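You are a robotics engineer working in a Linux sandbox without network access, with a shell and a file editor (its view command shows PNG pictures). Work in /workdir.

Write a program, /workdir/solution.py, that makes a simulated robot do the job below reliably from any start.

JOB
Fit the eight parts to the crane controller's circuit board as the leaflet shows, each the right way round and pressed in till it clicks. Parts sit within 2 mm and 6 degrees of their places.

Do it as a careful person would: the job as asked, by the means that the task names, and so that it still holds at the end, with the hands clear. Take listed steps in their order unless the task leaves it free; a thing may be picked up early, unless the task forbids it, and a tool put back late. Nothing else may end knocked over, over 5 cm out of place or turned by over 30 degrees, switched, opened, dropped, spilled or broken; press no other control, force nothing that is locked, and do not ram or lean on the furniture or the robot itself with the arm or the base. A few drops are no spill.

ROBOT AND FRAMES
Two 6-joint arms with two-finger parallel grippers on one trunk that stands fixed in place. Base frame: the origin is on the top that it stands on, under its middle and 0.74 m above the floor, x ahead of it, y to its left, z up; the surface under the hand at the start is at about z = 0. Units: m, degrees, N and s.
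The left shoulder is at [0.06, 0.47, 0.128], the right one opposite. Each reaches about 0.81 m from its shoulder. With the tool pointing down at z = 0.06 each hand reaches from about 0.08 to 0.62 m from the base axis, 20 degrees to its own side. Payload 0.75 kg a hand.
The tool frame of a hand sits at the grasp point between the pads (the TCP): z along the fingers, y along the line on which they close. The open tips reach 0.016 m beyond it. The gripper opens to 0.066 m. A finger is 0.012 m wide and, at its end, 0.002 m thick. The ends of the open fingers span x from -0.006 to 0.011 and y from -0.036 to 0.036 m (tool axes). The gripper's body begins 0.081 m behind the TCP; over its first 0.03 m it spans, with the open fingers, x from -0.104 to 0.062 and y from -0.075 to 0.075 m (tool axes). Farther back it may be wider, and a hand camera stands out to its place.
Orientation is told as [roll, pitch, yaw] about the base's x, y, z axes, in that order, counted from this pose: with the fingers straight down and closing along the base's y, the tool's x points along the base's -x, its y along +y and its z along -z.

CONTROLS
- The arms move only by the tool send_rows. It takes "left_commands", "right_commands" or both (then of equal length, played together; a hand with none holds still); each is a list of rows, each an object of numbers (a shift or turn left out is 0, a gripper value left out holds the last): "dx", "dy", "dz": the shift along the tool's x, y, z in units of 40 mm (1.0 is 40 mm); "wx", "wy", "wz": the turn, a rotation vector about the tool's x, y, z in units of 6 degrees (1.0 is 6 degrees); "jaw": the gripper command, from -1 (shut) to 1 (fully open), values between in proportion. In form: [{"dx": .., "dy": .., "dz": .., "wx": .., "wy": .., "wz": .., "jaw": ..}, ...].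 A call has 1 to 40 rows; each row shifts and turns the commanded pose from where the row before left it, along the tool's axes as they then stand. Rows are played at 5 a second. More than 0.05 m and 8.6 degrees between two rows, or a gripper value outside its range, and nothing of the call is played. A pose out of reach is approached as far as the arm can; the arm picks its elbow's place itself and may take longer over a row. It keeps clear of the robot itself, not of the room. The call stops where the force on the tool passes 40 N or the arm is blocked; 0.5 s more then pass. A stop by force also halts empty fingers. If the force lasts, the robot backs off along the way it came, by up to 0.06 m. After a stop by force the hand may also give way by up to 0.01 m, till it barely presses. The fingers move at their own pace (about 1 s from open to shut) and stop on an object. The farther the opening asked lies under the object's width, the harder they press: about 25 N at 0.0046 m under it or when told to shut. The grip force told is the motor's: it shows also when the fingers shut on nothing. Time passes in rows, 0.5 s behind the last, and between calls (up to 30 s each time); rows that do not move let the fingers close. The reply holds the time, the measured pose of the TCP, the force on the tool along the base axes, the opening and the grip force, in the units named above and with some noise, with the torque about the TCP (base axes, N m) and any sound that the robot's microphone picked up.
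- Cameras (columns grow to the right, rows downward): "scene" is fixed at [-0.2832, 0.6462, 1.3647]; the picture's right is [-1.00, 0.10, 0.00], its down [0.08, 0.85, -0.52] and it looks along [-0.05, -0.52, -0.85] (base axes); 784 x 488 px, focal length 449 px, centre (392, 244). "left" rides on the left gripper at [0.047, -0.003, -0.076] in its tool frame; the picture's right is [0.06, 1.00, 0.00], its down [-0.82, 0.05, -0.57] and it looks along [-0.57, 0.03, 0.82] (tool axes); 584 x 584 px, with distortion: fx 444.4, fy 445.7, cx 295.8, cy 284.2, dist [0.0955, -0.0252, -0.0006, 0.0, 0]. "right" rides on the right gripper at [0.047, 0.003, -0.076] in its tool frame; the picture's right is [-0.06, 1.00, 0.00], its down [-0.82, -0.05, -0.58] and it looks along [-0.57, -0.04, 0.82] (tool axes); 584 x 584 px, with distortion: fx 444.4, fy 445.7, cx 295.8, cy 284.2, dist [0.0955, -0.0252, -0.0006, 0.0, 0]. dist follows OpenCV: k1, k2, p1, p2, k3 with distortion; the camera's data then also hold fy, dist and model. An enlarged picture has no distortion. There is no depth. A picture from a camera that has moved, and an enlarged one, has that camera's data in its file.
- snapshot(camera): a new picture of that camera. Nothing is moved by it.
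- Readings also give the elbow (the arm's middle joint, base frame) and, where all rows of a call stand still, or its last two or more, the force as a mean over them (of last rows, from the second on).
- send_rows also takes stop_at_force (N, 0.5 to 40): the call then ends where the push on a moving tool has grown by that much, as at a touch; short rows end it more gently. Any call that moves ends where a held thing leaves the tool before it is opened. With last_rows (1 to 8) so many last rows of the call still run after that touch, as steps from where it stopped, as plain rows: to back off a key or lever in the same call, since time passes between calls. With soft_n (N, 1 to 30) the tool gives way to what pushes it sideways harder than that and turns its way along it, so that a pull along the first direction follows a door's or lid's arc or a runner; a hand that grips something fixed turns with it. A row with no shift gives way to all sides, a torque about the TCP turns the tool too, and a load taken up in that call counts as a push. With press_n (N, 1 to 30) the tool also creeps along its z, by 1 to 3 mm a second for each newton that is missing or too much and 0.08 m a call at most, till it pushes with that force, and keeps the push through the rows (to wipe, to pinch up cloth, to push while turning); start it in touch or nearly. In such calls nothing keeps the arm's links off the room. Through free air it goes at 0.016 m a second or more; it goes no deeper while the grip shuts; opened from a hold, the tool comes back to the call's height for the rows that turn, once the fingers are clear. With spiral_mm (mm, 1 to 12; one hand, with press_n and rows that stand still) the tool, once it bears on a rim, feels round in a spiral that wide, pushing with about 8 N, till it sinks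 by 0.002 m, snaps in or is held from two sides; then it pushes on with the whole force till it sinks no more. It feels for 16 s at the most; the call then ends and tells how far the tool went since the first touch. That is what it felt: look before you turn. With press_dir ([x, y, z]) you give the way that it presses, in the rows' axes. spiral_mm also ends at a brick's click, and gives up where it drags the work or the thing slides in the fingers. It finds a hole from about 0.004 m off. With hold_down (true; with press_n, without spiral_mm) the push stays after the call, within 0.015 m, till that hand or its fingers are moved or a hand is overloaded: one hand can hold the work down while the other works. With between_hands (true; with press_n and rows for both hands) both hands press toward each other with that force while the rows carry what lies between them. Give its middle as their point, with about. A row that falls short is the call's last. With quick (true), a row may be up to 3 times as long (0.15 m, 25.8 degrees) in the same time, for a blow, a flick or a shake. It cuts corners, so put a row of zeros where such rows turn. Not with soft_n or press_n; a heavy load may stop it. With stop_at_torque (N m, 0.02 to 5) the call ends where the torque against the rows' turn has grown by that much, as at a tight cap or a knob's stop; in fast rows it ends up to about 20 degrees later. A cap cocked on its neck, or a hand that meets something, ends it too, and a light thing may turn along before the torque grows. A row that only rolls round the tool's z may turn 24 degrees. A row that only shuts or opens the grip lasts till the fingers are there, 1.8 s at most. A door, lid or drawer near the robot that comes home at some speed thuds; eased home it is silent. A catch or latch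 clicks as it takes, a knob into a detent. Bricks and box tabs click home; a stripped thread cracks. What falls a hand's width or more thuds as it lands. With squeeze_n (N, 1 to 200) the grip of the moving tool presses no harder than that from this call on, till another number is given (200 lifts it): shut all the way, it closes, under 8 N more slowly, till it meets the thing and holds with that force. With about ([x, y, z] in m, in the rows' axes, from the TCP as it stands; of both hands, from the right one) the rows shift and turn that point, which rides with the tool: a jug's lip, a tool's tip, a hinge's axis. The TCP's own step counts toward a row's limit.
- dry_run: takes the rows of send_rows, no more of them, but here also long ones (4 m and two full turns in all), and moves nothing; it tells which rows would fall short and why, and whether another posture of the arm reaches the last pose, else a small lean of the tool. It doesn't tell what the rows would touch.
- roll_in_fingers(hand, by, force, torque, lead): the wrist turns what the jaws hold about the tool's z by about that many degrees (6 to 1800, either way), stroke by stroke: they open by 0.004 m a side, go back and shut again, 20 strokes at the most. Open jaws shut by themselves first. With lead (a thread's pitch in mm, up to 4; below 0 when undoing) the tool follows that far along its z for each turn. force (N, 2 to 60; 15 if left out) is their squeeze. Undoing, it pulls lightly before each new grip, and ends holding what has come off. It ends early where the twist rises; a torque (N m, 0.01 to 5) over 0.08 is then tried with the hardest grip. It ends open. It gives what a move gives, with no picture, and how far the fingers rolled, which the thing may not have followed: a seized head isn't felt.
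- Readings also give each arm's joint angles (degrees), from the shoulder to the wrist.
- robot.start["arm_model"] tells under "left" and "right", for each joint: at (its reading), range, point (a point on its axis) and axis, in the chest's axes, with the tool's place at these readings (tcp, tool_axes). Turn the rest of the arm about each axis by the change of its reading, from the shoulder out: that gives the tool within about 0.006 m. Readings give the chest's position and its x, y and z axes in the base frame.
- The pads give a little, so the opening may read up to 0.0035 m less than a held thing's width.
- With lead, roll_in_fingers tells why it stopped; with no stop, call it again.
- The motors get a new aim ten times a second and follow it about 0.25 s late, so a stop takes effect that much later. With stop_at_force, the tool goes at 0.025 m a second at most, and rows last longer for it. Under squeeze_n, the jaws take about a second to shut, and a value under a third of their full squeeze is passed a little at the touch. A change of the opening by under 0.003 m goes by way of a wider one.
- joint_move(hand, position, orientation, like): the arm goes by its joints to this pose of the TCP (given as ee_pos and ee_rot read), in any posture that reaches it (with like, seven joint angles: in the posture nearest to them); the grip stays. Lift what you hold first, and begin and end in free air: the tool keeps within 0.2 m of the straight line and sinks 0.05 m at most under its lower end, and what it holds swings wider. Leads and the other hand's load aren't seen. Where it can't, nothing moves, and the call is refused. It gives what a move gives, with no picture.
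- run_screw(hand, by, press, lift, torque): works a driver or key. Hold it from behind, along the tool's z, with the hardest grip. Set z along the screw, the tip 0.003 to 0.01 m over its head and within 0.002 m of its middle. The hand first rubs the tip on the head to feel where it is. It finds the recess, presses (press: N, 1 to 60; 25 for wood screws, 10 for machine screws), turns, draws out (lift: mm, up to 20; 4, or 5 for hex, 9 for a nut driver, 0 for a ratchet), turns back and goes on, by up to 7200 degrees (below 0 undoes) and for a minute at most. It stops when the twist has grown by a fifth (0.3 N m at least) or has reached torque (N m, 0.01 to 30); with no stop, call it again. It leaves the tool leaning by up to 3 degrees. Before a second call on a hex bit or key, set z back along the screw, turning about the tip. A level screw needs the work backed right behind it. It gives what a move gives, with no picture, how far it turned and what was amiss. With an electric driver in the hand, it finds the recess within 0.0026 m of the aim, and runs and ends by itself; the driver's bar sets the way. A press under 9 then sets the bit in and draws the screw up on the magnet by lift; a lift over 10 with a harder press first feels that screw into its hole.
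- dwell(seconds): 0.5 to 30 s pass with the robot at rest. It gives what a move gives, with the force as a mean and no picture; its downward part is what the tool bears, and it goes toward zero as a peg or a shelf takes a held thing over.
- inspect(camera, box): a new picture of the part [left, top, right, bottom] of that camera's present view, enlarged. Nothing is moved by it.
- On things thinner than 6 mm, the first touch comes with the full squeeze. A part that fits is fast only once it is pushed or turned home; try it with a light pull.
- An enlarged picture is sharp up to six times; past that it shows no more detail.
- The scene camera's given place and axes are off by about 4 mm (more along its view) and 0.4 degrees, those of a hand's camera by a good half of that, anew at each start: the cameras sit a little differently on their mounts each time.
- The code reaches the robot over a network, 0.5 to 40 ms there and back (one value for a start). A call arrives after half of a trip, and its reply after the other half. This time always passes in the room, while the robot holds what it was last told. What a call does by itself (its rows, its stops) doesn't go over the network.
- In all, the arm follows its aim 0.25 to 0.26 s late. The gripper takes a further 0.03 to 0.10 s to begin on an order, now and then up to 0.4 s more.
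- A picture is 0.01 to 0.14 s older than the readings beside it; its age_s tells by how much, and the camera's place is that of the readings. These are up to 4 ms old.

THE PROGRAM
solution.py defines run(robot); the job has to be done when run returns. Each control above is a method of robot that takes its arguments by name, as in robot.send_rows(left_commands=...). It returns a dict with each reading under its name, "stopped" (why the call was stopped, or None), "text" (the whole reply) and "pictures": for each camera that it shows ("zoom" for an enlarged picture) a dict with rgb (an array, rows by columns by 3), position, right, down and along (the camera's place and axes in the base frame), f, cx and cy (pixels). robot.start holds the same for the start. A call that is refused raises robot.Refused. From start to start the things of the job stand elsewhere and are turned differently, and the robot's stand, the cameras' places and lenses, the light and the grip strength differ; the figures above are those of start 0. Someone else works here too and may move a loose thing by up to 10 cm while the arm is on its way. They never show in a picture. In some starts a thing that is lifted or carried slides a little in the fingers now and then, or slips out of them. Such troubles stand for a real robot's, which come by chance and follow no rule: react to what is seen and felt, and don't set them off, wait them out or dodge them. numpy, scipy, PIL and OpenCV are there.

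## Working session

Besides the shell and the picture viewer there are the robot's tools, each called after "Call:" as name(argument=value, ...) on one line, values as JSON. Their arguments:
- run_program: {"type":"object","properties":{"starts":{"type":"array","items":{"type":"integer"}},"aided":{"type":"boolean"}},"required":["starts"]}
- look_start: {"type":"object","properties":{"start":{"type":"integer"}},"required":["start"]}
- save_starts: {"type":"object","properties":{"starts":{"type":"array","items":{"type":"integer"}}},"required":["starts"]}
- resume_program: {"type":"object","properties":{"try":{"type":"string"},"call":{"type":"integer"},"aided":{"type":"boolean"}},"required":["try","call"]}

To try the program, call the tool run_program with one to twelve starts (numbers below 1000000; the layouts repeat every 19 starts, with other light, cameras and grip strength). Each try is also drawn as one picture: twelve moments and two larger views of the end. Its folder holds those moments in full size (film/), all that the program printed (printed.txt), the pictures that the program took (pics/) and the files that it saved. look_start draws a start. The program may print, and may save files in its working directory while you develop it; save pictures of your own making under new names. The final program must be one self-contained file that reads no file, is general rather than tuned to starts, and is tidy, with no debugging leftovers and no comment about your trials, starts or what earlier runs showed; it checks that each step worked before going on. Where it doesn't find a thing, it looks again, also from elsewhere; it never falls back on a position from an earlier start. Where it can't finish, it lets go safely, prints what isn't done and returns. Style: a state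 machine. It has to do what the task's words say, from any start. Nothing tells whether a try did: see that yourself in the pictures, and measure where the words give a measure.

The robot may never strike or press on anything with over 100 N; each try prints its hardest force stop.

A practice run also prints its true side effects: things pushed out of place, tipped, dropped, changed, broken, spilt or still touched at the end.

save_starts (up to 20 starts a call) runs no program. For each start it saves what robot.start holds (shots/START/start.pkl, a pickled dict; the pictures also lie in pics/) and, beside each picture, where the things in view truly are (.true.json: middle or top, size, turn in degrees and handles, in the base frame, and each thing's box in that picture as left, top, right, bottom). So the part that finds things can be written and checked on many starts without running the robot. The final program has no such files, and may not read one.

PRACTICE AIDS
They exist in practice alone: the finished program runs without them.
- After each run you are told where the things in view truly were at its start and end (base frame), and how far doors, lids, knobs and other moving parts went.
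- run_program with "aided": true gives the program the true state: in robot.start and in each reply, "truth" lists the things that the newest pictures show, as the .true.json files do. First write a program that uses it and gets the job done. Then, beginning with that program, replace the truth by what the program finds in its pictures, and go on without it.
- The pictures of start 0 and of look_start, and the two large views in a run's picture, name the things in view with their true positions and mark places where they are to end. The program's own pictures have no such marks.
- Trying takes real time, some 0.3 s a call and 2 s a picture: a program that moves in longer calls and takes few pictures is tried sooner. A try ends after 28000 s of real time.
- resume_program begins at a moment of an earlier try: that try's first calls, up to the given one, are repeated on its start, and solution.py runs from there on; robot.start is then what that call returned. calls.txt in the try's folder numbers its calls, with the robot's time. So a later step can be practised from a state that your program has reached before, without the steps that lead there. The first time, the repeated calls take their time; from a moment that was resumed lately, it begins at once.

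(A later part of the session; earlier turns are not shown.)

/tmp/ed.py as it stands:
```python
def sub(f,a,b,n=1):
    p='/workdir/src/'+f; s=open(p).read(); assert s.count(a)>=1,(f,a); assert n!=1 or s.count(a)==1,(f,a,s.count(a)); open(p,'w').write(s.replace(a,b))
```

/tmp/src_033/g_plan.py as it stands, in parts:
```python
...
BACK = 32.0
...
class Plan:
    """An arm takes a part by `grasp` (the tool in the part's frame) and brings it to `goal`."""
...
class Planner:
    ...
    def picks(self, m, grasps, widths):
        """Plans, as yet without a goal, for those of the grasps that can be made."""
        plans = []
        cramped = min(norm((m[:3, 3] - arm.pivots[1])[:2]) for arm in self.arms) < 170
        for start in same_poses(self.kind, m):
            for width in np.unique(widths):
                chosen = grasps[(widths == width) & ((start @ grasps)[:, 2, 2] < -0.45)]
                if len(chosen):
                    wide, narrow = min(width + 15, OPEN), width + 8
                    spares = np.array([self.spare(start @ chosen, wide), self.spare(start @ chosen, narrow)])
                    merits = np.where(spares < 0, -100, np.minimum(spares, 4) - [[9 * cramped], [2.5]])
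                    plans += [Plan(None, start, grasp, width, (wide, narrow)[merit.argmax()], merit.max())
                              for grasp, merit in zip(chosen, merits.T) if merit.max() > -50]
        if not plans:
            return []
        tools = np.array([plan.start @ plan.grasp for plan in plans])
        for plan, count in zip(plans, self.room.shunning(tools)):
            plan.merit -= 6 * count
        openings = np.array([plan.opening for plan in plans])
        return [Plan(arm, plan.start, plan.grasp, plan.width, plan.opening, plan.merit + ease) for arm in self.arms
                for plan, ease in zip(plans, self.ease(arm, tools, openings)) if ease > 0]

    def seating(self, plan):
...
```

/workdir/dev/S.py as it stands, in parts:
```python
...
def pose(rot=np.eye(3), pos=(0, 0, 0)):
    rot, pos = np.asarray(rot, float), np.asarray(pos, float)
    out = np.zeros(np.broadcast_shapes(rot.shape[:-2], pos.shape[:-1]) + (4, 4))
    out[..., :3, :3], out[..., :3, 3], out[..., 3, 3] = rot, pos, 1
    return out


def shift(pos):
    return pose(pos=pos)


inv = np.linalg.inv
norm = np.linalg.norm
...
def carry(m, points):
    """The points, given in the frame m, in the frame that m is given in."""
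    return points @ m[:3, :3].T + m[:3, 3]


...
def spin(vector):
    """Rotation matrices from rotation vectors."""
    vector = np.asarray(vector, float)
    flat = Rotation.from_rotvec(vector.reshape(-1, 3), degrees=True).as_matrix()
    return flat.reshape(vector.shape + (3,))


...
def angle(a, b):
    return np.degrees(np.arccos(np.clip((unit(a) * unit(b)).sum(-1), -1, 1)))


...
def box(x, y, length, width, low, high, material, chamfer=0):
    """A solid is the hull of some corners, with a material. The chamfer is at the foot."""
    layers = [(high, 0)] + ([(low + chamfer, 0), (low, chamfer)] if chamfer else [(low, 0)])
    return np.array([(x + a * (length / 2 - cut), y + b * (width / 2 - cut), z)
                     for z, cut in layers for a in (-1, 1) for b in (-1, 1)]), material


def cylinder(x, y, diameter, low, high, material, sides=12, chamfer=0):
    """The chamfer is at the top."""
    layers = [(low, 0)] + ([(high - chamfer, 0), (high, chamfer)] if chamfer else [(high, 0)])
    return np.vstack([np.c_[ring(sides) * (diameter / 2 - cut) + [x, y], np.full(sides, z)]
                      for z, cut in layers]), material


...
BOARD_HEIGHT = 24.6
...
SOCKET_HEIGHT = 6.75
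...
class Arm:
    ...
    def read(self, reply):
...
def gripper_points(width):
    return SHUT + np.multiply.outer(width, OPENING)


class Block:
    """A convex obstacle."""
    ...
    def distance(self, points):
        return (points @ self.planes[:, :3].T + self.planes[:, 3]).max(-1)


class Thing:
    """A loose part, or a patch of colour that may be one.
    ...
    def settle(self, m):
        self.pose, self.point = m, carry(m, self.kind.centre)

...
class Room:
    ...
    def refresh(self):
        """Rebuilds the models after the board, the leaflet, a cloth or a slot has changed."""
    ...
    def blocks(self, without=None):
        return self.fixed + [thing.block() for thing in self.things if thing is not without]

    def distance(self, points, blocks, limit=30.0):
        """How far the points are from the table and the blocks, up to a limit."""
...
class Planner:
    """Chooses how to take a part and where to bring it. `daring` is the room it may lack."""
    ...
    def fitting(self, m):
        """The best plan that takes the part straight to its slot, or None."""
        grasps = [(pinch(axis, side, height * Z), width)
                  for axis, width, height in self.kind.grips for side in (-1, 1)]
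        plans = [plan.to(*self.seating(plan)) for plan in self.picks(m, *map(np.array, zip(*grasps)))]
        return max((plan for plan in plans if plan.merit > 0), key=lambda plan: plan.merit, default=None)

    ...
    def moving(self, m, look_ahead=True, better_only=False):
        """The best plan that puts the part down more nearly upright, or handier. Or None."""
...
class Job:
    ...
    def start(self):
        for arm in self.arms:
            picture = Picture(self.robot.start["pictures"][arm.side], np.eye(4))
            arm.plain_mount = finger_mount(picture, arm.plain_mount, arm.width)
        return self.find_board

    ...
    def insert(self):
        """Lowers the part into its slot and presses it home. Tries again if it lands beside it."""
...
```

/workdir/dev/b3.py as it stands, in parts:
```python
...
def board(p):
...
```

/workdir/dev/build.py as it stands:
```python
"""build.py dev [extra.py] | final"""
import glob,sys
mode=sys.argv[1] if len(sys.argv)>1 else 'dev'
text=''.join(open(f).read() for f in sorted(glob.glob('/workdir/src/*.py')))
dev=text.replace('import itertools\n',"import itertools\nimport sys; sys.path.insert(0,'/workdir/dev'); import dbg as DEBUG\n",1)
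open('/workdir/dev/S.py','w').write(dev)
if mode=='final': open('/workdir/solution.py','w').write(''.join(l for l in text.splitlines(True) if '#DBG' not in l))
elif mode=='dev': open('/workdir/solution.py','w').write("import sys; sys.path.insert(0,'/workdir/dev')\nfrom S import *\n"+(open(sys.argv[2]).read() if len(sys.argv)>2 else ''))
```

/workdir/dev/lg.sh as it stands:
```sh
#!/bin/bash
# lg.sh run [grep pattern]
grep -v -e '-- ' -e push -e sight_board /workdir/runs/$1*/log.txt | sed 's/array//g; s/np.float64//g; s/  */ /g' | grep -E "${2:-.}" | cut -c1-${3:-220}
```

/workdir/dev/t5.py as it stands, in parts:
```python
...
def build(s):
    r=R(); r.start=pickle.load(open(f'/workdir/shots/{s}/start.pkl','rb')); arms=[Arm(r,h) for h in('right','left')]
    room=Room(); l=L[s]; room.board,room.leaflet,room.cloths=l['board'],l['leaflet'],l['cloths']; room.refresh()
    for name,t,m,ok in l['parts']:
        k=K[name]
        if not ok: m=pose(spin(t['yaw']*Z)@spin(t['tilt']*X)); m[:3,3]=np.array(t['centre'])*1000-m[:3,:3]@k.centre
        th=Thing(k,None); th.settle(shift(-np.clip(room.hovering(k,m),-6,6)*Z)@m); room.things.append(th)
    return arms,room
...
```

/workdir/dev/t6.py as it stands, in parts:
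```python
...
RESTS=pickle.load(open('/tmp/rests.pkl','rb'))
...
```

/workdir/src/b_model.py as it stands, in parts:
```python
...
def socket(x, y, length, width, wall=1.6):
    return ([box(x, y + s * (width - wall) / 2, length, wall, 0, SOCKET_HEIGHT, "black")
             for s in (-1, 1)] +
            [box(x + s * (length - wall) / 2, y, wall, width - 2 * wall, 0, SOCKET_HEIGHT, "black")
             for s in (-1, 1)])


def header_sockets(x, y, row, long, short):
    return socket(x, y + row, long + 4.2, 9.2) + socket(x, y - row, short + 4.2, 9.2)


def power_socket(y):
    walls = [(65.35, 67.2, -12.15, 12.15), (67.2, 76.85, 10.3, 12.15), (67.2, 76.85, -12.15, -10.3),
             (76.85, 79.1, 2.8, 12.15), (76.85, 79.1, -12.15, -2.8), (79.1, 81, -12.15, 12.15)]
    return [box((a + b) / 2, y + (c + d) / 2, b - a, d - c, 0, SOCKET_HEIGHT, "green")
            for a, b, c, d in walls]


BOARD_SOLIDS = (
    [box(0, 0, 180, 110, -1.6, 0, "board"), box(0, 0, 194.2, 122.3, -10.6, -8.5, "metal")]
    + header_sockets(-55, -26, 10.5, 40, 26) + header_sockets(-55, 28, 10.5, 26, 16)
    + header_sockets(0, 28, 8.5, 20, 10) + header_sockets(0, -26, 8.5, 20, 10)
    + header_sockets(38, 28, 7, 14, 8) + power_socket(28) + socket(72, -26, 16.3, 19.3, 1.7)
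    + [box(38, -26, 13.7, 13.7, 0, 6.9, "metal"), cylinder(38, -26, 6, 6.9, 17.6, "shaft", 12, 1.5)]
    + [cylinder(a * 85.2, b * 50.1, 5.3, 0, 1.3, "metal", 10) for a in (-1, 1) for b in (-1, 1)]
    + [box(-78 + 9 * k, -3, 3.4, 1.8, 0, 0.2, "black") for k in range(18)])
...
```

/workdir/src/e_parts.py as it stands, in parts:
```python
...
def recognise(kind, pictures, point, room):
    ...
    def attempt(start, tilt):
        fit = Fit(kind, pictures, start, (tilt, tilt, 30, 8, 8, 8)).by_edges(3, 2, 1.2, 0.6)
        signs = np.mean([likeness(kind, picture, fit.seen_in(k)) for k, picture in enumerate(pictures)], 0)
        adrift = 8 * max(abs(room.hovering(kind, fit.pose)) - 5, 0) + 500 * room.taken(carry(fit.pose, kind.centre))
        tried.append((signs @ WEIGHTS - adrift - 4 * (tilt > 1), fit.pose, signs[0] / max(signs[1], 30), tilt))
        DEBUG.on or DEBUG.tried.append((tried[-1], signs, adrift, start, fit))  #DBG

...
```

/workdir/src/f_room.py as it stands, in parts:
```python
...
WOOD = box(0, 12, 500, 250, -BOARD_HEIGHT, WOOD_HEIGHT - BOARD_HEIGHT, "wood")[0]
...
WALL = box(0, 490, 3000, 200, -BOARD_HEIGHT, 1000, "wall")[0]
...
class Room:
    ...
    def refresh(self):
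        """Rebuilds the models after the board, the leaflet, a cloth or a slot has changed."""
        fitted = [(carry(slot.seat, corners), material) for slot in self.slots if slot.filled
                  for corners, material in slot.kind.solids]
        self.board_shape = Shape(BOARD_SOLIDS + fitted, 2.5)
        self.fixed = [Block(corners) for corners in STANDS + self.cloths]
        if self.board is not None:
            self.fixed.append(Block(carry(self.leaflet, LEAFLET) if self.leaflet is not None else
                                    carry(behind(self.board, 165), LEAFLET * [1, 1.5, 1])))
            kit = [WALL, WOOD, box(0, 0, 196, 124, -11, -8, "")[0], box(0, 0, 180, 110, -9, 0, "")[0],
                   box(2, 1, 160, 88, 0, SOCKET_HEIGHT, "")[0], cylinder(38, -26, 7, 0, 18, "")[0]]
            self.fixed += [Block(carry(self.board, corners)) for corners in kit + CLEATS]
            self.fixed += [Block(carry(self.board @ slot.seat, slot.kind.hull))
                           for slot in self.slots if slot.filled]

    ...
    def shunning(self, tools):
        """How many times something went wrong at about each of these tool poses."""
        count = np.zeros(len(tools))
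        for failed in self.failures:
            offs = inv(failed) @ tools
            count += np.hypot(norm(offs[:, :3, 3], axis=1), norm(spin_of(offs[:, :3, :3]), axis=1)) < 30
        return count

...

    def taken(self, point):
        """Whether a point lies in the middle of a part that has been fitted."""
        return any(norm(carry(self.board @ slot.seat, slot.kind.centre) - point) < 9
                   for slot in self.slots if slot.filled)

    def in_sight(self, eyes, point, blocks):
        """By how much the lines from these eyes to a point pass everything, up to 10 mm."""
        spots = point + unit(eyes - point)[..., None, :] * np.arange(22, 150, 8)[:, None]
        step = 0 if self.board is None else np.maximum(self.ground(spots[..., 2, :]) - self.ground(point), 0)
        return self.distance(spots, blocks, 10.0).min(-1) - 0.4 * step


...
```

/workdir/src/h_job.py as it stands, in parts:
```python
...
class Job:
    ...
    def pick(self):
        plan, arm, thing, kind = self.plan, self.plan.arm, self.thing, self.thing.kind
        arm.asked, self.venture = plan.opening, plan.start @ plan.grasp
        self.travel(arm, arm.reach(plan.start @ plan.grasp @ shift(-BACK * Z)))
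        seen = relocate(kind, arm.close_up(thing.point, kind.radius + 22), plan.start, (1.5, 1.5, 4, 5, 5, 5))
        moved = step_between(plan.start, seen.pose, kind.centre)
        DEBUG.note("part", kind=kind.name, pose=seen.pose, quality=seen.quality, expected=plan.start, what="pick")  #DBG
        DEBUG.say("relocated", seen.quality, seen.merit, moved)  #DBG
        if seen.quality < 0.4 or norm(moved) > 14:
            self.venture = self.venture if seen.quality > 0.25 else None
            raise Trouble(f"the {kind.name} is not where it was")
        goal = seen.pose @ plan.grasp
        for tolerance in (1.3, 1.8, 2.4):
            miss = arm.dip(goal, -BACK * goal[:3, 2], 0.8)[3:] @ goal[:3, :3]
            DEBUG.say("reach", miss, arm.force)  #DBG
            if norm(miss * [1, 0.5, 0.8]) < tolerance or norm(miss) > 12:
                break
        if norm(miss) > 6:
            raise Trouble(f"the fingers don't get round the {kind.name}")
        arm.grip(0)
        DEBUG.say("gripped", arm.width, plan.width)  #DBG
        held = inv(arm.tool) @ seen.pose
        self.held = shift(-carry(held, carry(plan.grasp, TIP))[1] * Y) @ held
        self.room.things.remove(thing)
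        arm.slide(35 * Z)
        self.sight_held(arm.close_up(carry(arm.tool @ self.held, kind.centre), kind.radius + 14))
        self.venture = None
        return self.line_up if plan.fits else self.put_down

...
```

View /tmp/o1.png

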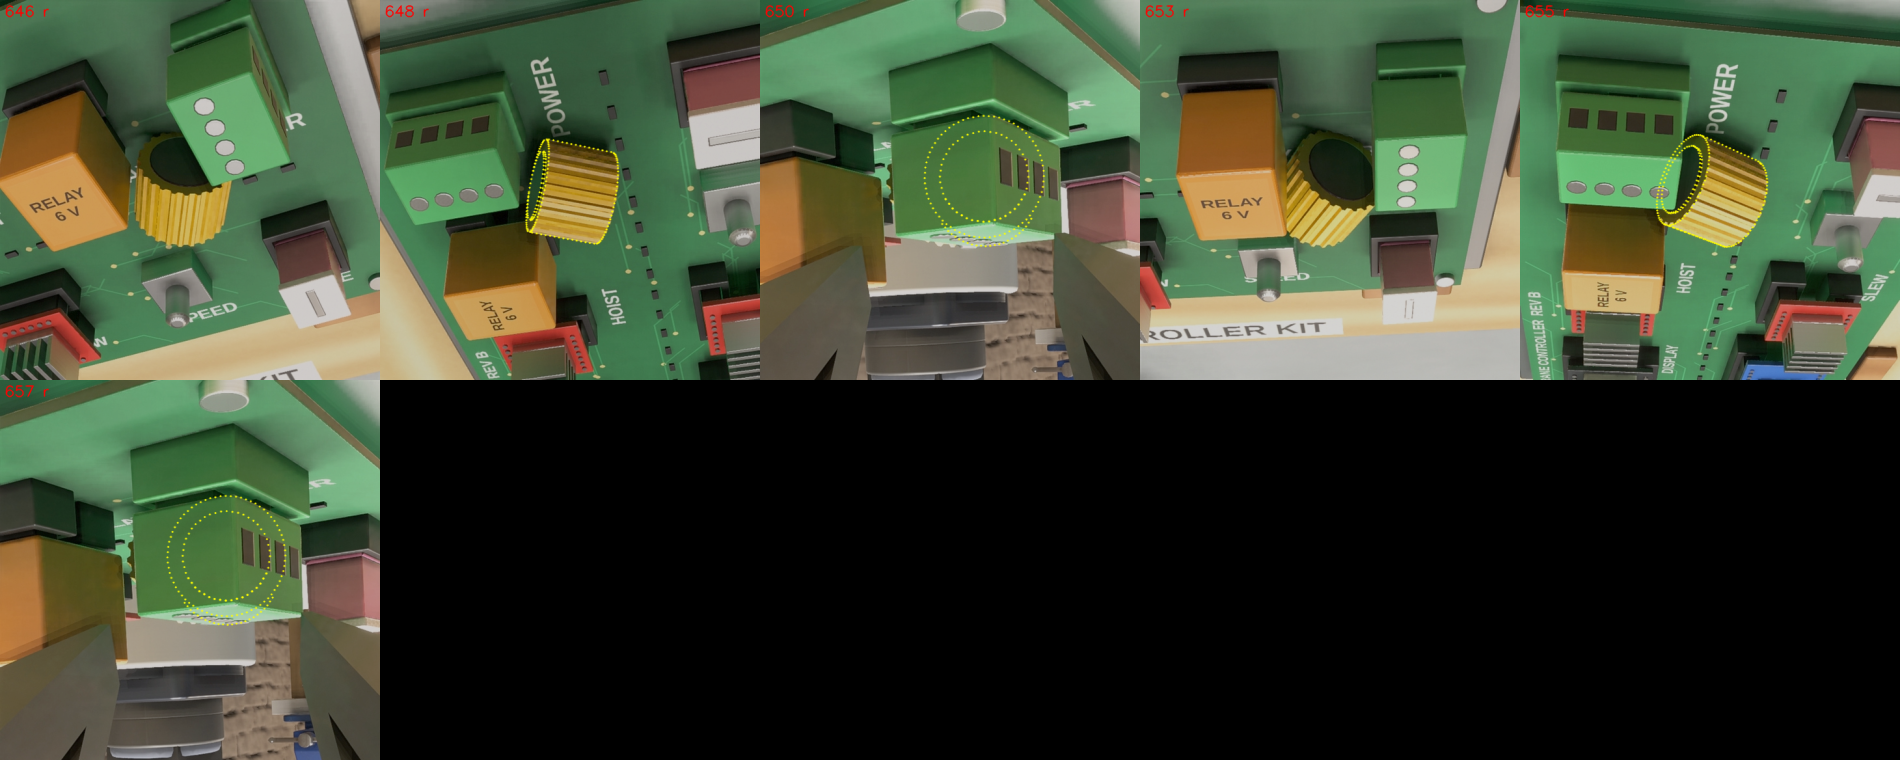

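View /tmp/o2.png

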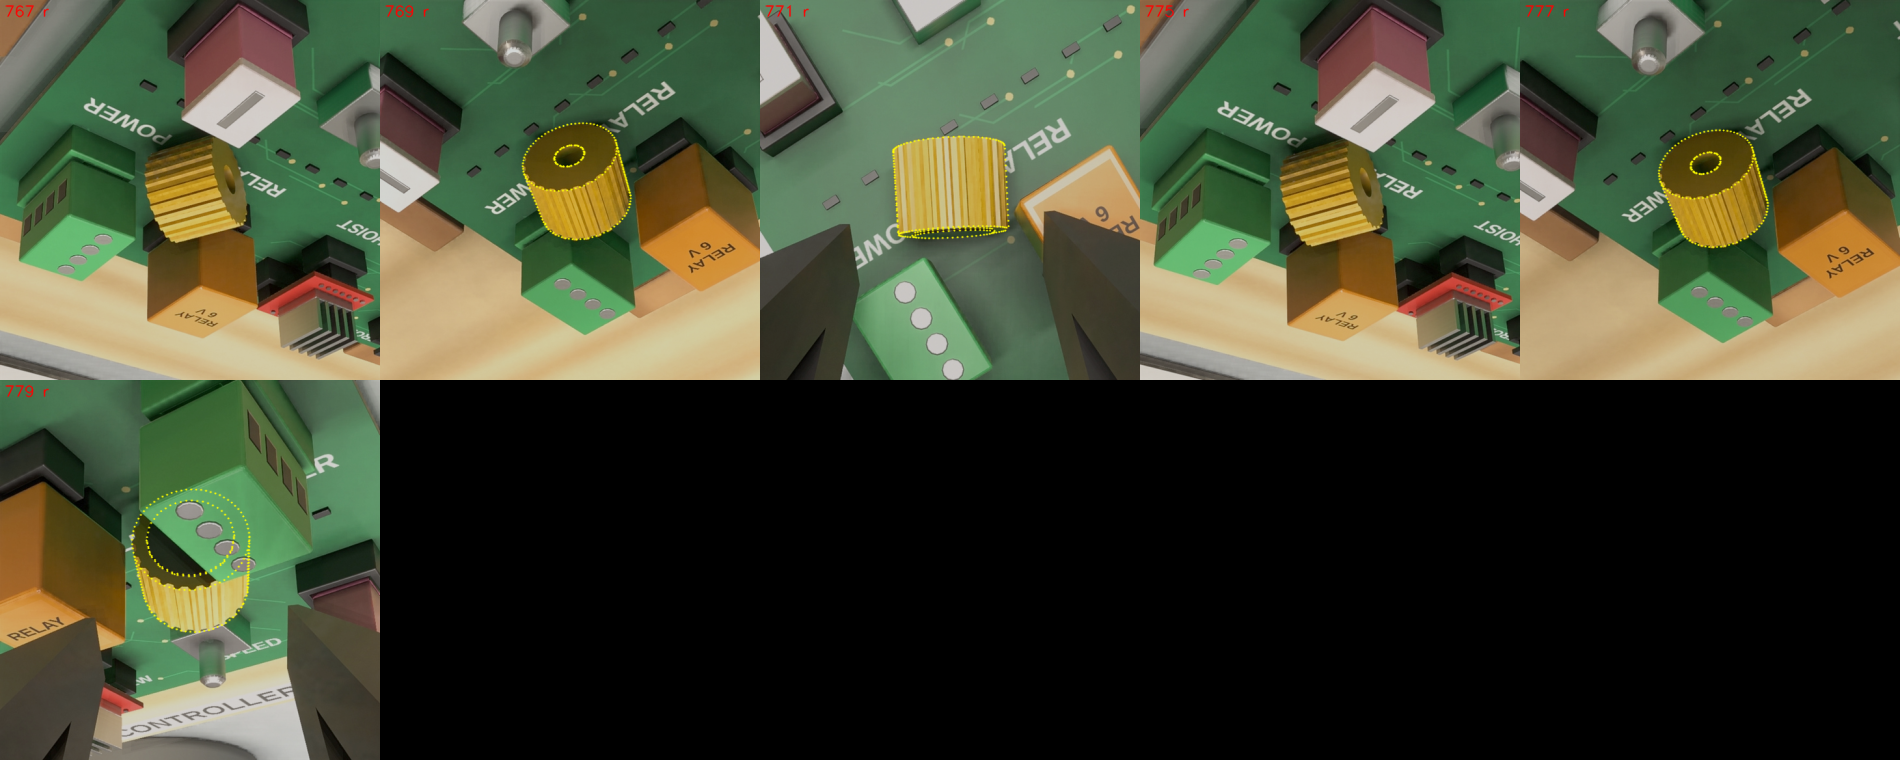

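```bash
cd /workdir; ls dev; cat dev/inj.sh dev/tt.sh; cat dev/t6.py | head -60; cat dev/x_res*.py 2>/dev/null | head -40
```

```text
S.py
__pycache__
an1.py
an2.py
b1.py
b2.py
b3.py
b4.py
ba.py
ba2.py
bf.py
build.py
cam.py
cf.py
cf2.py
chk.py
chkstat.py
d2.py
data.py
dbg.py
dipstat.py
eng.py
f1.py
f2.py
fake.py
fit.py
inj.sh
k1.py
k2.py
kin.py
l1.py
layouts.pkl
lf.py
lg.sh
m1.py
mk_layouts.py
mv.py
p1.py
p2.py
p3.py
parts.py
pickstat.py
r1.py
r2.py
r3.py
r4.py
rr.sh
s1.py
s2.py
s3.py
s4.py
selfc.py
show.py
showlog.py
sounds.py
ss.sh
stiff.py
t1.py
t2.py
t3.py
t4.py
t5.py
t6.py
t7.py
t8.py
t9.py
tile.py
tt.sh
unused.py
x_alarm.py
x_data.py
x_dip.py
x_drop.py
x_drop2.py
x_dry.py
x_dry2.py
x_ins.py
x_pop.py
x_run.py
#!/bin/bash
# inj.sh RUN : what followed each injected drop or trouble
for r in /workdir/runs/$1*; do echo "== $r"; grep -E "INJECTED|TROUBLE|seen|plan|checked" $r/log.txt | sed 's/array//g; s/np.float64//g; s/  */ /g' | awk '/INJECTED|TROUBLE/{on=1} on&&!/TROUBLE injected/{print} /checked/{on=0}' | grep -v checked | cut -c1-${2:-170}; done
#!/bin/bash
cd /workdir; python dev/build.py lib
(timeout 550 python dev/t5.py 0 2 "$@" > /tmp/t0.txt 2>&1 & timeout 550 python dev/t5.py 1 2 "$@" > /tmp/t1.txt 2>&1; wait); cat /tmp/t0.txt /tmp/t1.txt | sort -n
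"""planner over random layouts: t6.py first last"""
import sys; sys.path.insert(0,'/workdir/dev')
from t5 import *
if not os.path.exists('/tmp/rests.pkl'): pickle.dump({k.name:outlines_of(k).rests for k in KINDS},open('/tmp/rests.pkl','wb'))
RESTS=pickle.load(open('/tmp/rests.pkl','rb'))
def random_layout(seed):
    rng=np.random.default_rng(seed); arms,room=build(int(rng.integers(19))); room.things=[]
    for slot in room.slots:
        k=slot.kind
        while True:
            p=np.array([rng.uniform(-310,310),rng.uniform(-165,180),0])
            if abs(p[0])<125 and abs(p[1])<85: continue
            p=carry(room.board,p); w=room.over_wood(p)
            rot=spin(rng.uniform(0,360)*Z)@(RESTS[k.name][rng.integers(len(RESTS[k.name]))] if -50<w<0 and rng.random()<.45 else np.eye(3))
            m=pose(rot,p*[1,1,0]-rot@k.centre); m[2,3]+=room.ground(p)-carry(m,k.hull)[:,2].min()
            pts=carry(m,np.vstack([k.hull,k.points[::5]]))
            if w<0 and room.over_wood(pts).max()>-.5: continue
            if 0<=w<6: continue
            others=[b for b in room.blocks() if b.high[2]>WOOD_HEIGHT+1]
            if min(b.distance(pts).min() for b in others)<3 or any(t.block().distance(pts).min()<10 for t in room.things): continue
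            if min(norm((p-a.pivots[1])[:2]) for a in arms)<125: continue
            break
        th=Thing(k,None); th.settle(m); room.things.append(th)
    return arms,room
if __name__=='__main__':
    for s in range(int(sys.argv[1]),int(sys.argv[2])):
        arms,room=random_layout(s); where={t.kind.name[:3]:carry(inv(room.board),t.point).round()[:2] for t in room.things}; t0=time.time()
        out=play(arms,room); bad=[o for o in out if 'NONE' in o or o[-1] not in 'LR']
        print(s,len(out),bad,[where[b[:3]] for b in bad],'%.0fs'%(time.time()-t0),flush=True)
```

```bash
cd /workdir; dev/lg.sh 039_start33 | awk '/\[3[2-9][0-9] /||/\[4[0-4][0-9] /' | cut -c1-200 | head -70
```

```text
[321 544s] relocated 0.95 383.04 [ 0.14 -0.09 -0.43 -0.31 -0.33 -2.02]
[324 549s] reach [-0.23 -0.28 0.06] [-0.9 -1.1 3.4]
[325 550s] gripped 21.00 22
[327 552s] held 0.73 212.34 [ 0.54 -2.24 0.21 1.71 -0.93 -4.09]
[329 559s] down [-0.32 -0.17 -0. 0.69 0.2 3.87] [-3.5 2.5 14.2]
[336 567s] seen [('motor ', 389, 54, 0.71)] (([248., 167., 25.]), -90, 0, 'low 12.6') TRUE ('motor ', ([254., 166., 26.]), -90.0, 0)
[336 567s] plan motor driver left fits width 14 29 slant 0 0 
[338 574s] relocated 0.64 412.71 [-0.35 0.45 0.32 -0.73 -0.34 -1.65]
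[340 578s] reach [-0.85 0.22 -0.42] [1.2 0.6 2.9]
[341 578s] gripped 13.20 14
[343 580s] held 0.71 295.51 [ 0.03 -0.61 0.21 -0.25 0.36 -0.02]
[343 580s] INJECTED board shift
[347 586s] INJECTED motor driver None 0.00
[347 586s] TROUBLE injected 
[355 602s] candidates red [290. -28.] 1.10 black [250. -32.] 0.76 black [292. 25.] 0.69 black [308. -70.] 0.65 blue [250. 42.] 0.57 black [ 252. -105.] 0.46 green [312. 58.] 0.21 rose [ 240. -275.] 0.
[359 608s] seen [('motor ', 326, 22, 0.62)] (([310., -33., 37.]), -90, 0, 'low 24.8') TRUE ('motor ', ([290., -28., 36.]), -91.0, 109)
[361 614s] seen [('motor ', 344, 8, 0.66)] (([310., -33., 37.]), -90, 0, 'low 25.2') TRUE ('motor ', ([290., -28., 36.]), -91.0, 109)
[363 624s] seen [('motor ', 335, 0, 0.66)] (([310., -33., 37.]), 90, 0, 'low 24.7') TRUE ('motor ', ([290., -28., 36.]), -91.0, 109)
[363 624s] plan motor driver right fits width 22 37 slant 0 0 
[365 637s] relocated 0.63 228.47 [-0.21 -0.15 0.21 -0.06 0.29 0.56]
[366 639s] reach [ 0.04 1.62 -5.9 ] [ 1.3 2.7 10.7]
[369 643s] reach [ 0.82 1.06 -5.8 ] [ 1.1 2.6 16. ]
[371 646s] reach [ 0.07 1.78 -5.51] [ 0. 0. 17.5]
[372 647s] gripped 13.00 22
[374 649s] TROUBLE the motor driver is not gripped as meant 
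[377 656s] down [ 0.23 -0. -0.27 0.34 0.67 2.75] [-2.9 -2.3 19.7]
[384 664s] seen [('motor ', 440, 45, 0.78)] (([393., -65., 25.]), 0, 0, 'low 12.9') TRUE ('motor ', ([399., -67., 26.]), 0.0, 0)
[384 664s] plan motor driver right fits width 14 29 slant 0 0 
[386 672s] relocated 0.77 437.88 [-0.28 0.11 -0. 0.53 0.39 -1.12]
[388 675s] reach [-0.6 0.57 -1. ] [1.1 1.6 2.3]
[389 676s] gripped 13.20 14
[391 678s] held 0.79 281.79 [-0.19 -0.05 -0.25 -0.1 0.13 0.56]
[394 688s] held 0.67 282.65 [ 0.56 -0.46 0.25 -0.03 -0.23 2.53]
[394 688s] board 0.09 464 [-0.03 0.03 0.15 -4.51 1.12 3.5 ]
[394 688s] TROUBLE the board is not to be seen 
[397 698s] down [-0.04 0.1 -0.03 0.61 0.2 3.64] [-0.3 2.2 11.6]
[416 733s] right 7 [-0.05 -0.06 -0. 0.19 1.71 0.59 0.16 0.29 -0. -0. 0. 0.02 0.21 0.01 0.11] [0.95 0.91 0.85] [280.59 -35.59 24.6 ]
[429 764s] left 6 [ 0.98 0.28 -0.15 -4.49 2.28 -0.29 0.18 0.09 -0.02 -0.07 -2.39 1.74 0.04 0.15 0.03] [0.84 0.87 0.84] [281.72 -33.58 24.6 ]
[446 788s] candidates green [ 242. -192.] 0.58 orange [ 128. -278.] 0.46 red [285. -25.] 0.41 red [140. -45.] 0.33 rose [ 235. -302.] 0.32 yellow [ 352. -185.] 0.20 black [255. 52.] 0.13 black [310. 4
```

```bash
cd /workdir; cat > /tmp/e2.py <<'EOF'
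exec(open('/tmp/ed.py').read())
sub('f_room.py','''    def taken(self, point):
        """Whether a point lies in the middle of a part that has been fitted."""
        return any(norm(carry(self.board @ slot.seat, slot.kind.centre) - point) < 9
                   for slot in self.slots if slot.filled)
''','''    def taken(self, kind, m):
        """Whether a part in this pose would be one that has been fitted already."""
        return any(norm(carry(self.board @ slot.seat, kind.centre) - carry(m, kind.centre)) < 17
                   for slot in self.slots if slot.filled and slot.kind is kind)
''')
sub('e_parts.py','500 * room.taken(carry(fit.pose, kind.centre))','500 * room.taken(kind, fit.pose)')
sub('h_job.py','''            self.venture = self.venture if seen.quality > 0.25 else None
''','')
sub('g_plan.py','''        for plan, count in zip(plans, self.room.shunning(tools)):
            plan.merit -= 6 * count
        openings = np.array([plan.opening for plan in plans])
        return [Plan(arm, plan.start, plan.grasp, plan.width, plan.opening, plan.merit + ease) for arm in self.arms
                for plan, ease in zip(plans, self.ease(arm, tools, openings)) if ease > 0]
''','''        eyes = (tools @ shift(-BACK * Z) @ self.arms[0].mount)[:, :3, 3]
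        view, failed = self.room.in_sight(eyes, carry(m, self.kind.centre), self.blocks), self.room.shunning(tools)
        risks = np.where((view < -self.daring) | (failed > 1 + self.daring / 3), np.inf, 6 * failed)
        openings = np.array([plan.opening for plan in plans])
        return [Plan(arm, plan.start, plan.grasp, plan.width, plan.opening, plan.merit + ease - risk)
                for arm in self.arms for plan, risk, ease in zip(plans, risks, self.ease(arm, tools, openings))
                if ease > 0 and risk < np.inf]
''')
EOF
python /tmp/e2.py; cat dev/rr.sh; cat dev/t5.py; cat dev/t7.py | head -50
```

```text
#!/bin/bash
# rr.sh nviews filter settings...
cd /workdir; python dev/build.py lib
(timeout 560 python dev/r1.py 0 2 "$@" > /tmp/a0.txt 2>&1 & timeout 560 python dev/r1.py 1 2 "$@" > /tmp/a1.txt 2>&1; wait); cat /tmp/a0.txt /tmp/a1.txt > /tmp/a.txt; grep -c ok /tmp/a.txt; grep -v ok /tmp/a.txt
grep ok /tmp/a.txt | awk '{for(i=1;i<=NF;i++) if($i=="lead" && $(i+1)<15 || $i=="q" && $(i+1)<.5) {print; break}}'
"""offline planner over the full layouts: t5.py part nparts [layouts]"""
import os; os.environ['OMP_NUM_THREADS']=os.environ['OPENBLAS_NUM_THREADS']='1'
import sys; sys.path.insert(0,'/workdir/dev')
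import pickle,time,dbg
from S import *
K={k.name:k for k in KINDS}; L=pickle.load(open('/workdir/dev/layouts.pkl','rb'))
class R: pass
def build(s):
    r=R(); r.start=pickle.load(open(f'/workdir/shots/{s}/start.pkl','rb')); arms=[Arm(r,h) for h in('right','left')]
    room=Room(); l=L[s]; room.board,room.leaflet,room.cloths=l['board'],l['leaflet'],l['cloths']; room.refresh()
    for name,t,m,ok in l['parts']:
        k=K[name]
        if not ok: m=pose(spin(t['yaw']*Z)@spin(t['tilt']*X)); m[:3,3]=np.array(t['centre'])*1000-m[:3,:3]@k.centre
        th=Thing(k,None); th.settle(shift(-np.clip(room.hovering(k,m),-6,6)*Z)@m); room.things.append(th)
    return arms,room
def play(arms,room):
    out=[]
    for slot in room.slots:
        g=min((x for x in room.things if x.kind is slot.kind),key=lambda t:angle(t.pose[:3,2],Z))
        txt=slot.kind.name[:3]+'%d:'%angle(g.pose[:3,2],Z)
        for n in range(5):
            t0=time.time(); p=choose_plan(room,arms,g,slot,n); t0=time.time()-t0
            if t0>8: txt+='[%.0fs]'%t0
            if p is None: txt+='NONE'; break
            if p.fits: txt+=p.arm.side[0].upper(); break
            txt+='%s%d(%d>%d~%d)'%(p.arm.side[0],angle(p.resting[:3,2],Z),angle((p.start@p.grasp)[:3,2],-Z),angle((p.goal@p.grasp)[:3,2],-Z),angle(p.goal[2,:3],p.resting[2,:3])); g.settle(p.resting)
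        if len(txt)>7 or 'NONE' in txt: out.append(txt)
        room.things.remove(g); slot.filled=True; room.refresh()
    return out
if __name__=='__main__':
    part,parts=int(sys.argv[1]),int(sys.argv[2])
    for s in ([int(a) for a in sys.argv[3:]] or range(19))[part::parts]:
        t0=time.time(); print(s,' '.join(play(*build(s))),'%.0fs'%(time.time()-t0),flush=True)
"""routes over random layouts"""
import sys; sys.path.insert(0,'/workdir/dev')
from t6 import *
info=[]
def go(room,arm,q,tag,load=None,blocks=None):
    if q is None: return
    a=arm.tool[:3,3].round(); route(room,arm,q,blocks or room.blocks(),load); arm.q=q; info.append((tag,arm.side,a,arm.tool[:3,3].round()))
for s in range(int(sys.argv[1]),int(sys.argv[2])):
    arms,room=random_layout(s) if s>=19 else build(s)
    for a in arms: a.q=a.solve(pose(DOWN,[200,np.copysign(400,a.pivots[0,1]),250]))[0]; a.width=a.asked=66
    for g in room.things:
        arm=min(arms,key=lambda a:norm(g.point-a.pivots[1])); B=[]
        for k in range(2):
            q=viewpoint(room,arm,g.point,None,(15,5,25,-10),(170,200,150),B); go(room,arm,q,'look%d'%s); B.append(heading((arm.tool@arm.mount)[:3,2]))
    for slot in room.slots:
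        g=min((x for x in room.things if x.kind is slot.kind),key=lambda t:angle(t.pose[:3,2],Z))
        for n in range(4):
            p=choose_plan(room,arms,g,slot,n)
            if p is None: break
            arm=p.arm; arm.asked=p.opening
            go(room,arm,arm.solve(p.start@p.grasp@shift(-BACK*Z))[0],'pick%d'%s)
            arm.q=arm.solve(shift(35*Z)@p.start@p.grasp,arm.q)[0]; arm.width=p.width; arm.asked=0
            go(room,arm,arm.solve(shift((46 if p.fits else 30)*Z)@p.goal@p.grasp)[0],'carry%d'%s,carry(inv(p.grasp),g.kind.hull),room.blocks(g))
            arm.width=arm.asked=66 if p.fits else p.width+12
            if p.fits: break
            g.settle(p.resting); arm.q=arm.solve(shift(10*Z)@p.goal@p.grasp@shift(-BACK*Z),arm.q)[0]; arm.asked=66; B=[]
            for k in range(2):
                q=viewpoint(room,arm,g.point,None,(15,5,25,-10),(170,200,150),B); go(room,arm,q,'relook%d'%s); B.append(heading((arm.tool@arm.mount)[:3,2])); arm.width=66
        room.things.remove(g); slot.filled=True; room.refresh()
R=dbg.routes; print(len(R),np.bincount([len(r) for r in R]))
old=np.array([max(r[:4]) for r in R]); new=np.array([max(r) for r in R])
for t in(-.5,-5,-10,-20,-30): print(t,(old<t).sum(),(new<t).sum())
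for r,i in zip(R,info):
    if max(r)<-6: print(i,r)
```

```bash
cd /workdir; cat > dev/t10.py <<'EOF'
"""planner for parts dropped on the board: t10.py first last"""
import sys; sys.path.insert(0,'/workdir/dev')
from t6 import *
import S
def case(seed):
    rng=np.random.default_rng(seed); arms,room=build(int(rng.integers(19))); room.things=[]
    k=int(rng.integers(1,8))
    for s in room.slots[:k]: s.filled=True
    room.refresh(); slot=room.slots[k]; kind=slot.kind
    solids=[Block(carry(room.board,c)) for c,_ in room.board_shape.solids[2:]]
    tall=[Block(carry(room.board@s.seat,s.kind.hull)) for s in room.slots[:k]]
    while True:
        p=carry(room.board,np.array([rng.uniform(-88,88),rng.uniform(-53,53),0]))
        rot=spin(rng.uniform(0,360)*Z)@RESTS[kind.name][rng.integers(len(RESTS[kind.name]))]
        m=pose(rot,p-rot@kind.centre); m[2,3]+=BOARD_HEIGHT+.3-carry(m,kind.hull)[:,2].min()
        pts=carry(m,np.vstack([kind.hull,kind.points[::3]]))
        if min(b.distance(pts).min() for b in tall)<.3: continue
        if min(b.distance(pts).min() for b in solids)<0:
            if rng.random()<.8: continue
            m[2,3]+=SOCKET_HEIGHT; pts=pts+SOCKET_HEIGHT*Z
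            if min(b.distance(pts).min() for b in solids)<0: continue
        break
    th=Thing(kind,None); th.settle(m); room.things.append(th)
    return arms,room,slot,th,solids
if __name__=='__main__':
  for s in range(int(sys.argv[1]),int(sys.argv[2])):
    arms,room,slot,th,solids=case(s); t0=time.time()
    for daring in (0,1.6,4,8,99):
        if daring==99: plan=None; break
        pl=Planner(room,arms,th,slot,daring); plan=pl.fitting(th.pose) or pl.moving(th.pose)
        if plan: break
    txt=''
    if plan:
        tool=plan.start@plan.grasp; pts=carry(tool,gripper_points(plan.opening)); eye=(tool@shift(-BACK*Z)@plan.arm.mount)[:3,3]
        txt='true gap %.1f view %.1f slant %d open %d fits %d'%(min(min(b.distance(pts).min() for b in solids),pts[:,2].min()-BOARD_HEIGHT if 1 else 9),room.in_sight(eye,th.point,room.blocks(th)),angle(tool[:3,2],-Z),plan.opening-plan.width,plan.fits)
    print(s,slot.kind.name[:5],carry(inv(room.board),th.point).round(),'tilt %d'%angle(th.pose[:3,2],Z),'daring',daring,txt,'%.0fs'%(time.time()-t0),flush=True)
EOF
python dev/build.py lib; (timeout 500 python dev/t10.py 0 60 > /tmp/b0.txt 2>&1 & timeout 500 python dev/t10.py 60 120 > /tmp/b1.txt 2>&1; wait); cat /tmp/b0.txt /tmp/b1.txt > /tmp/b.txt; grep -o 'daring [0-9.]*' /tmp/b.txt | sort | uniq -c; grep -v 'daring 0 ' /tmp/b.txt
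```

```text
     70 daring 0
     16 daring 1.6
     28 daring 4
      6 daring 8
0 termi [-41. -49.  18.] tilt 89 daring 1.6 true gap 1.1 view 10.0 slant 7 open 8 fits 0 1s
1 relay [ 58. -10.  11.] tilt 89 daring 1.6 true gap 2.2 view 10.0 slant 14 open 15 fits 0 1s
4 speed [65.  5. 10.] tilt 90 daring 1.6 true gap 0.7 view 10.0 slant 0 open 8 fits 0 1s
5 cartr [54.  2.  6.] tilt 88 daring 8 true gap -5.8 view 10.0 slant 28 open 15 fits 0 1s
8 motor [55. -8. 13.] tilt 60 daring 4 true gap 3.9 view 10.0 slant 32 open 15 fits 0 1s
9 speed [58. 51. 10.] tilt 90 daring 4 true gap -2.2 view 10.0 slant 15 open 15 fits 0 1s
10 speed [83.  2.  8.] tilt 180 daring 4 true gap 1.7 view 10.0 slant 37 open 15 fits 0 4s
12 motor [ 30. -41.  18.] tilt 108 daring 1.6 true gap 0.1 view 10.0 slant 3 open 15 fits 0 1s
14 cartr [-24.  21.  11.] tilt 0 daring 1.6 true gap 0.8 view 10.0 slant 0 open 8 fits 1 0s
15 termi [-85.  41.   8.] tilt 89 daring 4 true gap -1.6 view 10.0 slant 29 open 8 fits 0 1s
19 motor [49.  4. 11.] tilt 108 daring 1.6 true gap 1.1 view 10.0 slant 18 open 15 fits 0 1s
27 termi [ 51. -52.   8.] tilt 89 daring 4 true gap -1.5 view 10.0 slant 37 open 15 fits 0 1s
28 cartr [ 56. -45.   8.] tilt 88 daring 4 true gap -0.2 view 10.0 slant 36 open 15 fits 0 1s
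33 relay [-28. -51.   9.] tilt 89 daring 4 true gap -0.2 view 10.0 slant 45 open 8 fits 0 1s
35 motor [-88.  -5.  11.] tilt 108 daring 4 true gap -2.0 view 10.0 slant 41 open 15 fits 0 2s
38 relay [15.  4. 11.] tilt 89 daring 1.6 true gap 2.4 view 10.0 slant 0 open 15 fits 0 1s
40 cartr [74. -3.  8.] tilt 88 daring 4 true gap 1.0 view 10.0 slant 43 open 15 fits 0 1s
41 speed [ 40. -47.  10.] tilt 90 daring 1.6 true gap 0.3 view 10.0 slant 7 open 15 fits 0 1s
42 cartr [-23.  -3.   8.] tilt 89 daring 4 true gap -0.4 view 10.0 slant 37 open 15 fits 0 1s
43 termi [60.  4. 11.] tilt 175 daring 4 true gap 3.8 view 10.0 slant 25 open 15 fits 0 2s
45 termi [39.  3. 11.] tilt 175 daring 4 true gap 4.0 view 10.0 slant 25 open 15 fits 0 2s
47 cartr [45. -4.  6.] tilt 88 daring 4 true gap -1.2 view 9.6 slant 43 open 15 fits 0 1s
49 motor [49. 53. 11.] tilt 108 daring 1.6 true gap 0.8 view 10.0 slant 3 open 15 fits 0 1s
50 cartr [59.  5.  8.] tilt 88 daring 4 true gap -2.3 view 10.0 slant 13 open 8 fits 0 2s
51 speed [-14.  -1.   8.] tilt 0 daring 4 true gap 0.8 view 10.0 slant 0 open 15 fits 1 3s
57 termi [-27.  31.  12.] tilt 180 daring 4 true gap 1.6 view 10.0 slant 29 open 15 fits 0 1s
66 speed [ 34. -45.  10.] tilt 90 daring 4 true gap -1.8 view 10.0 slant 29 open 15 fits 0 1s
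69 termi [56.  5. 12.] tilt 180 daring 4 true gap 3.6 view 10.0 slant 30 open 15 fits 0 2s
72 cartr [-33.   8.   8.] tilt 88 daring 8 true gap -2.2 view 10.0 slant 28 open 8 fits 0 1s
73 relay [-82.  38.  17.] tilt 89 daring 8 true gap -3.1 view 10.0 slant 29 open 15 fits 0 1s
77 cartr [-22.  31.   8.] tilt 88 daring 8 true gap -0.5 view 10.0 slant 28 open 8 fits 0 1s
79 speed [62.  3. 10.] tilt 90 daring 4 true gap -2.0 view 10.0 slant 14 open 15 fits 0 1s
80 cartr [57. -0.  6.] tilt 88 daring 4 true gap -0.3 view 10.0 slant 39 open 15 fits 0 1s
82 speed [ 64. -45.  10.] tilt 89 daring 1.6 true gap 2.6 view 9.9 slant 7 open 15 fits 0 1s
83 motor [ 29. -51.  11.] tilt 108 daring 1.6 true gap 1.4 view 10.0 slant 3 open 15 fits 0 2s
88 motor [ 69. -52.  11.] tilt 108 daring 1.6 true gap 0.8 view 10.0 slant 3 open 15 fits 0 2s
93 speed [83. -6. 10.] tilt 90 daring 1.6 true gap 3.0 view 10.0 slant 7 open 15 fits 0 1s
97 termi [-12.   2.  11.] tilt 89 daring 1.6 true gap 0.8 view 10.0 slant 22 open 8 fits 0 1s
98 speed [ 7. -1. 10.] tilt 90 daring 4 true gap -0.9 view 10.0 slant 14 open 8 fits 0 1s
100 cartr [14. 11.  8.] tilt 89 daring 8 true gap -0.3 view 10.0 slant 14 open 8 fits 0 1s
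101 speed [-25.  30.  10.] tilt 90 daring 8 true gap -2.2 view 10.0 slant 14 open 15 fits 0 1s
106 speed [ 34. -48.   8.] tilt 180 daring 1.6 true gap 2.2 view 10.0 slant 7 open 15 fits 0 3s
107 termi [-4.  0. 12.] tilt 180 daring 4 true gap -0.0 view 10.0 slant 29 open 15 fits 0 2s
108 cartr [ 23. -41.   6.] tilt 88 daring 4 true gap -0.3 view 10.0 slant 39 open 15 fits 0 2s
109 relay [60. 27.  9.] tilt 89 daring 4 true gap 0.8 view 5.9 slant 59 open 15 fits 0 1s
110 speed [25. -7. 10.] tilt 90 daring 1.6 true gap 0.4 view 10.0 slant 7 open 8 fits 0 1s
115 termi [18.  5.  8.] tilt 89 daring 4 true gap -0.5 view 10.0 slant 7 open 8 fits 0 1s
117 speed [-10.   3.  10.] tilt 90 daring 4 true gap -0.5 view 10.0 slant 22 open 8 fits 0 1s
118 speed [-23. -52.  10.] tilt 89 daring 4 true gap -0.8 view 10.0 slant 7 open 15 fits 0 1s
119 speed [-84.   7.  10.] tilt 89 daring 4 true gap -0.3 view 10.0 slant 59 open 15 fits 0 1s
```

```bash
cd /workdir; cat > /tmp/e3.py <<'EOF'
exec(open('/tmp/ed.py').read())
sub('b_model.py','''BOARD_SOLIDS = (
    [box(0, 0, 180, 110, -1.6, 0, "board"), box(0, 0, 194.2, 122.3, -10.6, -8.5, "metal")]
    + header_sockets(-55, -26, 10.5, 40, 26) + header_sockets(-55, 28, 10.5, 26, 16)
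    + header_sockets(0, 28, 8.5, 20, 10) + header_sockets(0, -26, 8.5, 20, 10)
    + header_sockets(38, 28, 7, 14, 8) + power_socket(28) + socket(72, -26, 16.3, 19.3, 1.7)
    + [box(38, -26, 13.7, 13.7, 0, 6.9, "metal"), cylinder(38, -26, 6, 6.9, 17.6, "shaft", 12, 1.5)]
''','''SOCKETS = [header_sockets(-55, -26, 10.5, 40, 26), header_sockets(-55, 28, 10.5, 26, 16),
           header_sockets(0, 28, 8.5, 20, 10), header_sockets(0, -26, 8.5, 20, 10),
           header_sockets(38, 28, 7, 14, 8), power_socket(28), socket(72, -26, 16.3, 19.3, 1.7),
           [box(38, -26, 13.7, 13.7, 0, 6.9, "metal")], [cylinder(38, -26, 6, 6.9, 17.6, "shaft", 12, 1.5)]]
BOARD_SOLIDS = (
    [box(0, 0, 180, 110, -1.6, 0, "board"), box(0, 0, 194.2, 122.3, -10.6, -8.5, "metal")] + sum(SOCKETS, [])
''')
sub('f_room.py','''            kit = [WALL, WOOD, box(0, 0, 196, 124, -11, -8, "")[0], box(0, 0, 180, 110, -9, 0, "")[0],
                   box(2, 1, 160, 88, 0, SOCKET_HEIGHT, "")[0], cylinder(38, -26, 7, 0, 18, "")[0]]
''','''            kit = [WALL, WOOD, box(0, 0, 196, 124, -11, -8, "")[0], box(0, 0, 180, 110, -9, 0, "")[0]]
            kit += [np.vstack([corners for corners, _ in solids]) for solids in SOCKETS]
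''')
EOF
python /tmp/e3.py; python dev/build.py lib; (timeout 500 python dev/t10.py 0 60 > /tmp/b0.txt 2>&1 & timeout 500 python dev/t10.py 60 120 > /tmp/b1.txt 2>&1; wait); cat /tmp/b0.txt /tmp/b1.txt > /tmp/b.txt; grep -o 'daring [0-9.]*' /tmp/b.txt | sort | uniq -c; grep -v 'daring 0 ' /tmp/b.txt
```

```text
     94 daring 0
      9 daring 1.6
     12 daring 4
      5 daring 8
0 termi [-41. -49.  18.] tilt 89 daring 1.6 true gap 1.1 view 10.0 slant 7 open 8 fits 0 1s
5 cartr [54.  2.  6.] tilt 88 daring 4 true gap -1.8 view 10.0 slant 13 open 8 fits 0 1s
9 speed [58. 51. 10.] tilt 90 daring 4 true gap -2.2 view 10.0 slant 15 open 15 fits 0 1s
12 motor [ 30. -41.  18.] tilt 108 daring 1.6 true gap -0.5 view 10.0 slant 18 open 15 fits 0 0s
14 cartr [-24.  21.  11.] tilt 0 daring 1.6 true gap 0.8 view 10.0 slant 0 open 8 fits 1 0s
15 termi [-85.  41.   8.] tilt 89 daring 4 true gap -1.6 view 10.0 slant 29 open 8 fits 0 1s
33 relay [-28. -51.   9.] tilt 89 daring 4 true gap -0.7 view 10.0 slant 37 open 8 fits 0 2s
35 motor [-88.  -5.  11.] tilt 108 daring 4 true gap -2.0 view 10.0 slant 41 open 15 fits 0 2s
41 speed [ 40. -47.  10.] tilt 90 daring 1.6 true gap 0.7 view 10.0 slant 14 open 15 fits 0 1s
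50 cartr [59.  5.  8.] tilt 88 daring 4 true gap -2.3 view 10.0 slant 13 open 8 fits 0 1s
66 speed [ 34. -45.  10.] tilt 90 daring 1.6 true gap -0.3 view 10.0 slant 7 open 8 fits 0 1s
72 cartr [-33.   8.   8.] tilt 88 daring 8 true gap -2.2 view 10.0 slant 28 open 8 fits 0 1s
73 relay [-82.  38.  17.] tilt 89 daring 8 true gap -3.1 view 10.0 slant 29 open 15 fits 0 1s
77 cartr [-22.  31.   8.] tilt 88 daring 4 true gap -1.3 view 10.0 slant 51 open 8 fits 0 1s
79 speed [62.  3. 10.] tilt 90 daring 4 true gap -2.0 view 10.0 slant 14 open 15 fits 0 1s
83 motor [ 29. -51.  11.] tilt 108 daring 8 true gap 1.4 view 10.0 slant 3 open 15 fits 0 8s
97 termi [-12.   2.  11.] tilt 89 daring 1.6 true gap 0.9 view 10.0 slant 29 open 8 fits 0 1s
98 speed [ 7. -1. 10.] tilt 90 daring 4 true gap -0.9 view 10.0 slant 14 open 8 fits 0 1s
100 cartr [14. 11.  8.] tilt 89 daring 8 true gap -0.3 view 10.0 slant 14 open 8 fits 0 1s
101 speed [-25.  30.  10.] tilt 90 daring 8 true gap -2.2 view 10.0 slant 14 open 15 fits 0 1s
108 cartr [ 23. -41.   6.] tilt 88 daring 1.6 true gap -0.3 view 10.0 slant 24 open 8 fits 0 2s
110 speed [25. -7. 10.] tilt 90 daring 1.6 true gap 0.5 view 10.0 slant 14 open 8 fits 0 1s
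115 termi [18.  5.  8.] tilt 89 daring 4 true gap -0.5 view 10.0 slant 7 open 8 fits 0 1s
117 speed [-10.   3.  10.] tilt 90 daring 4 true gap -0.5 view 10.0 slant 22 open 8 fits 0 2s
118 speed [-23. -52.  10.] tilt 89 daring 4 true gap -0.8 view 10.0 slant 7 open 15 fits 0 1s
119 speed [-84.   7.  10.] tilt 89 daring 1.6 true gap 1.4 view 10.0 slant 59 open 8 fits 0 1s
```

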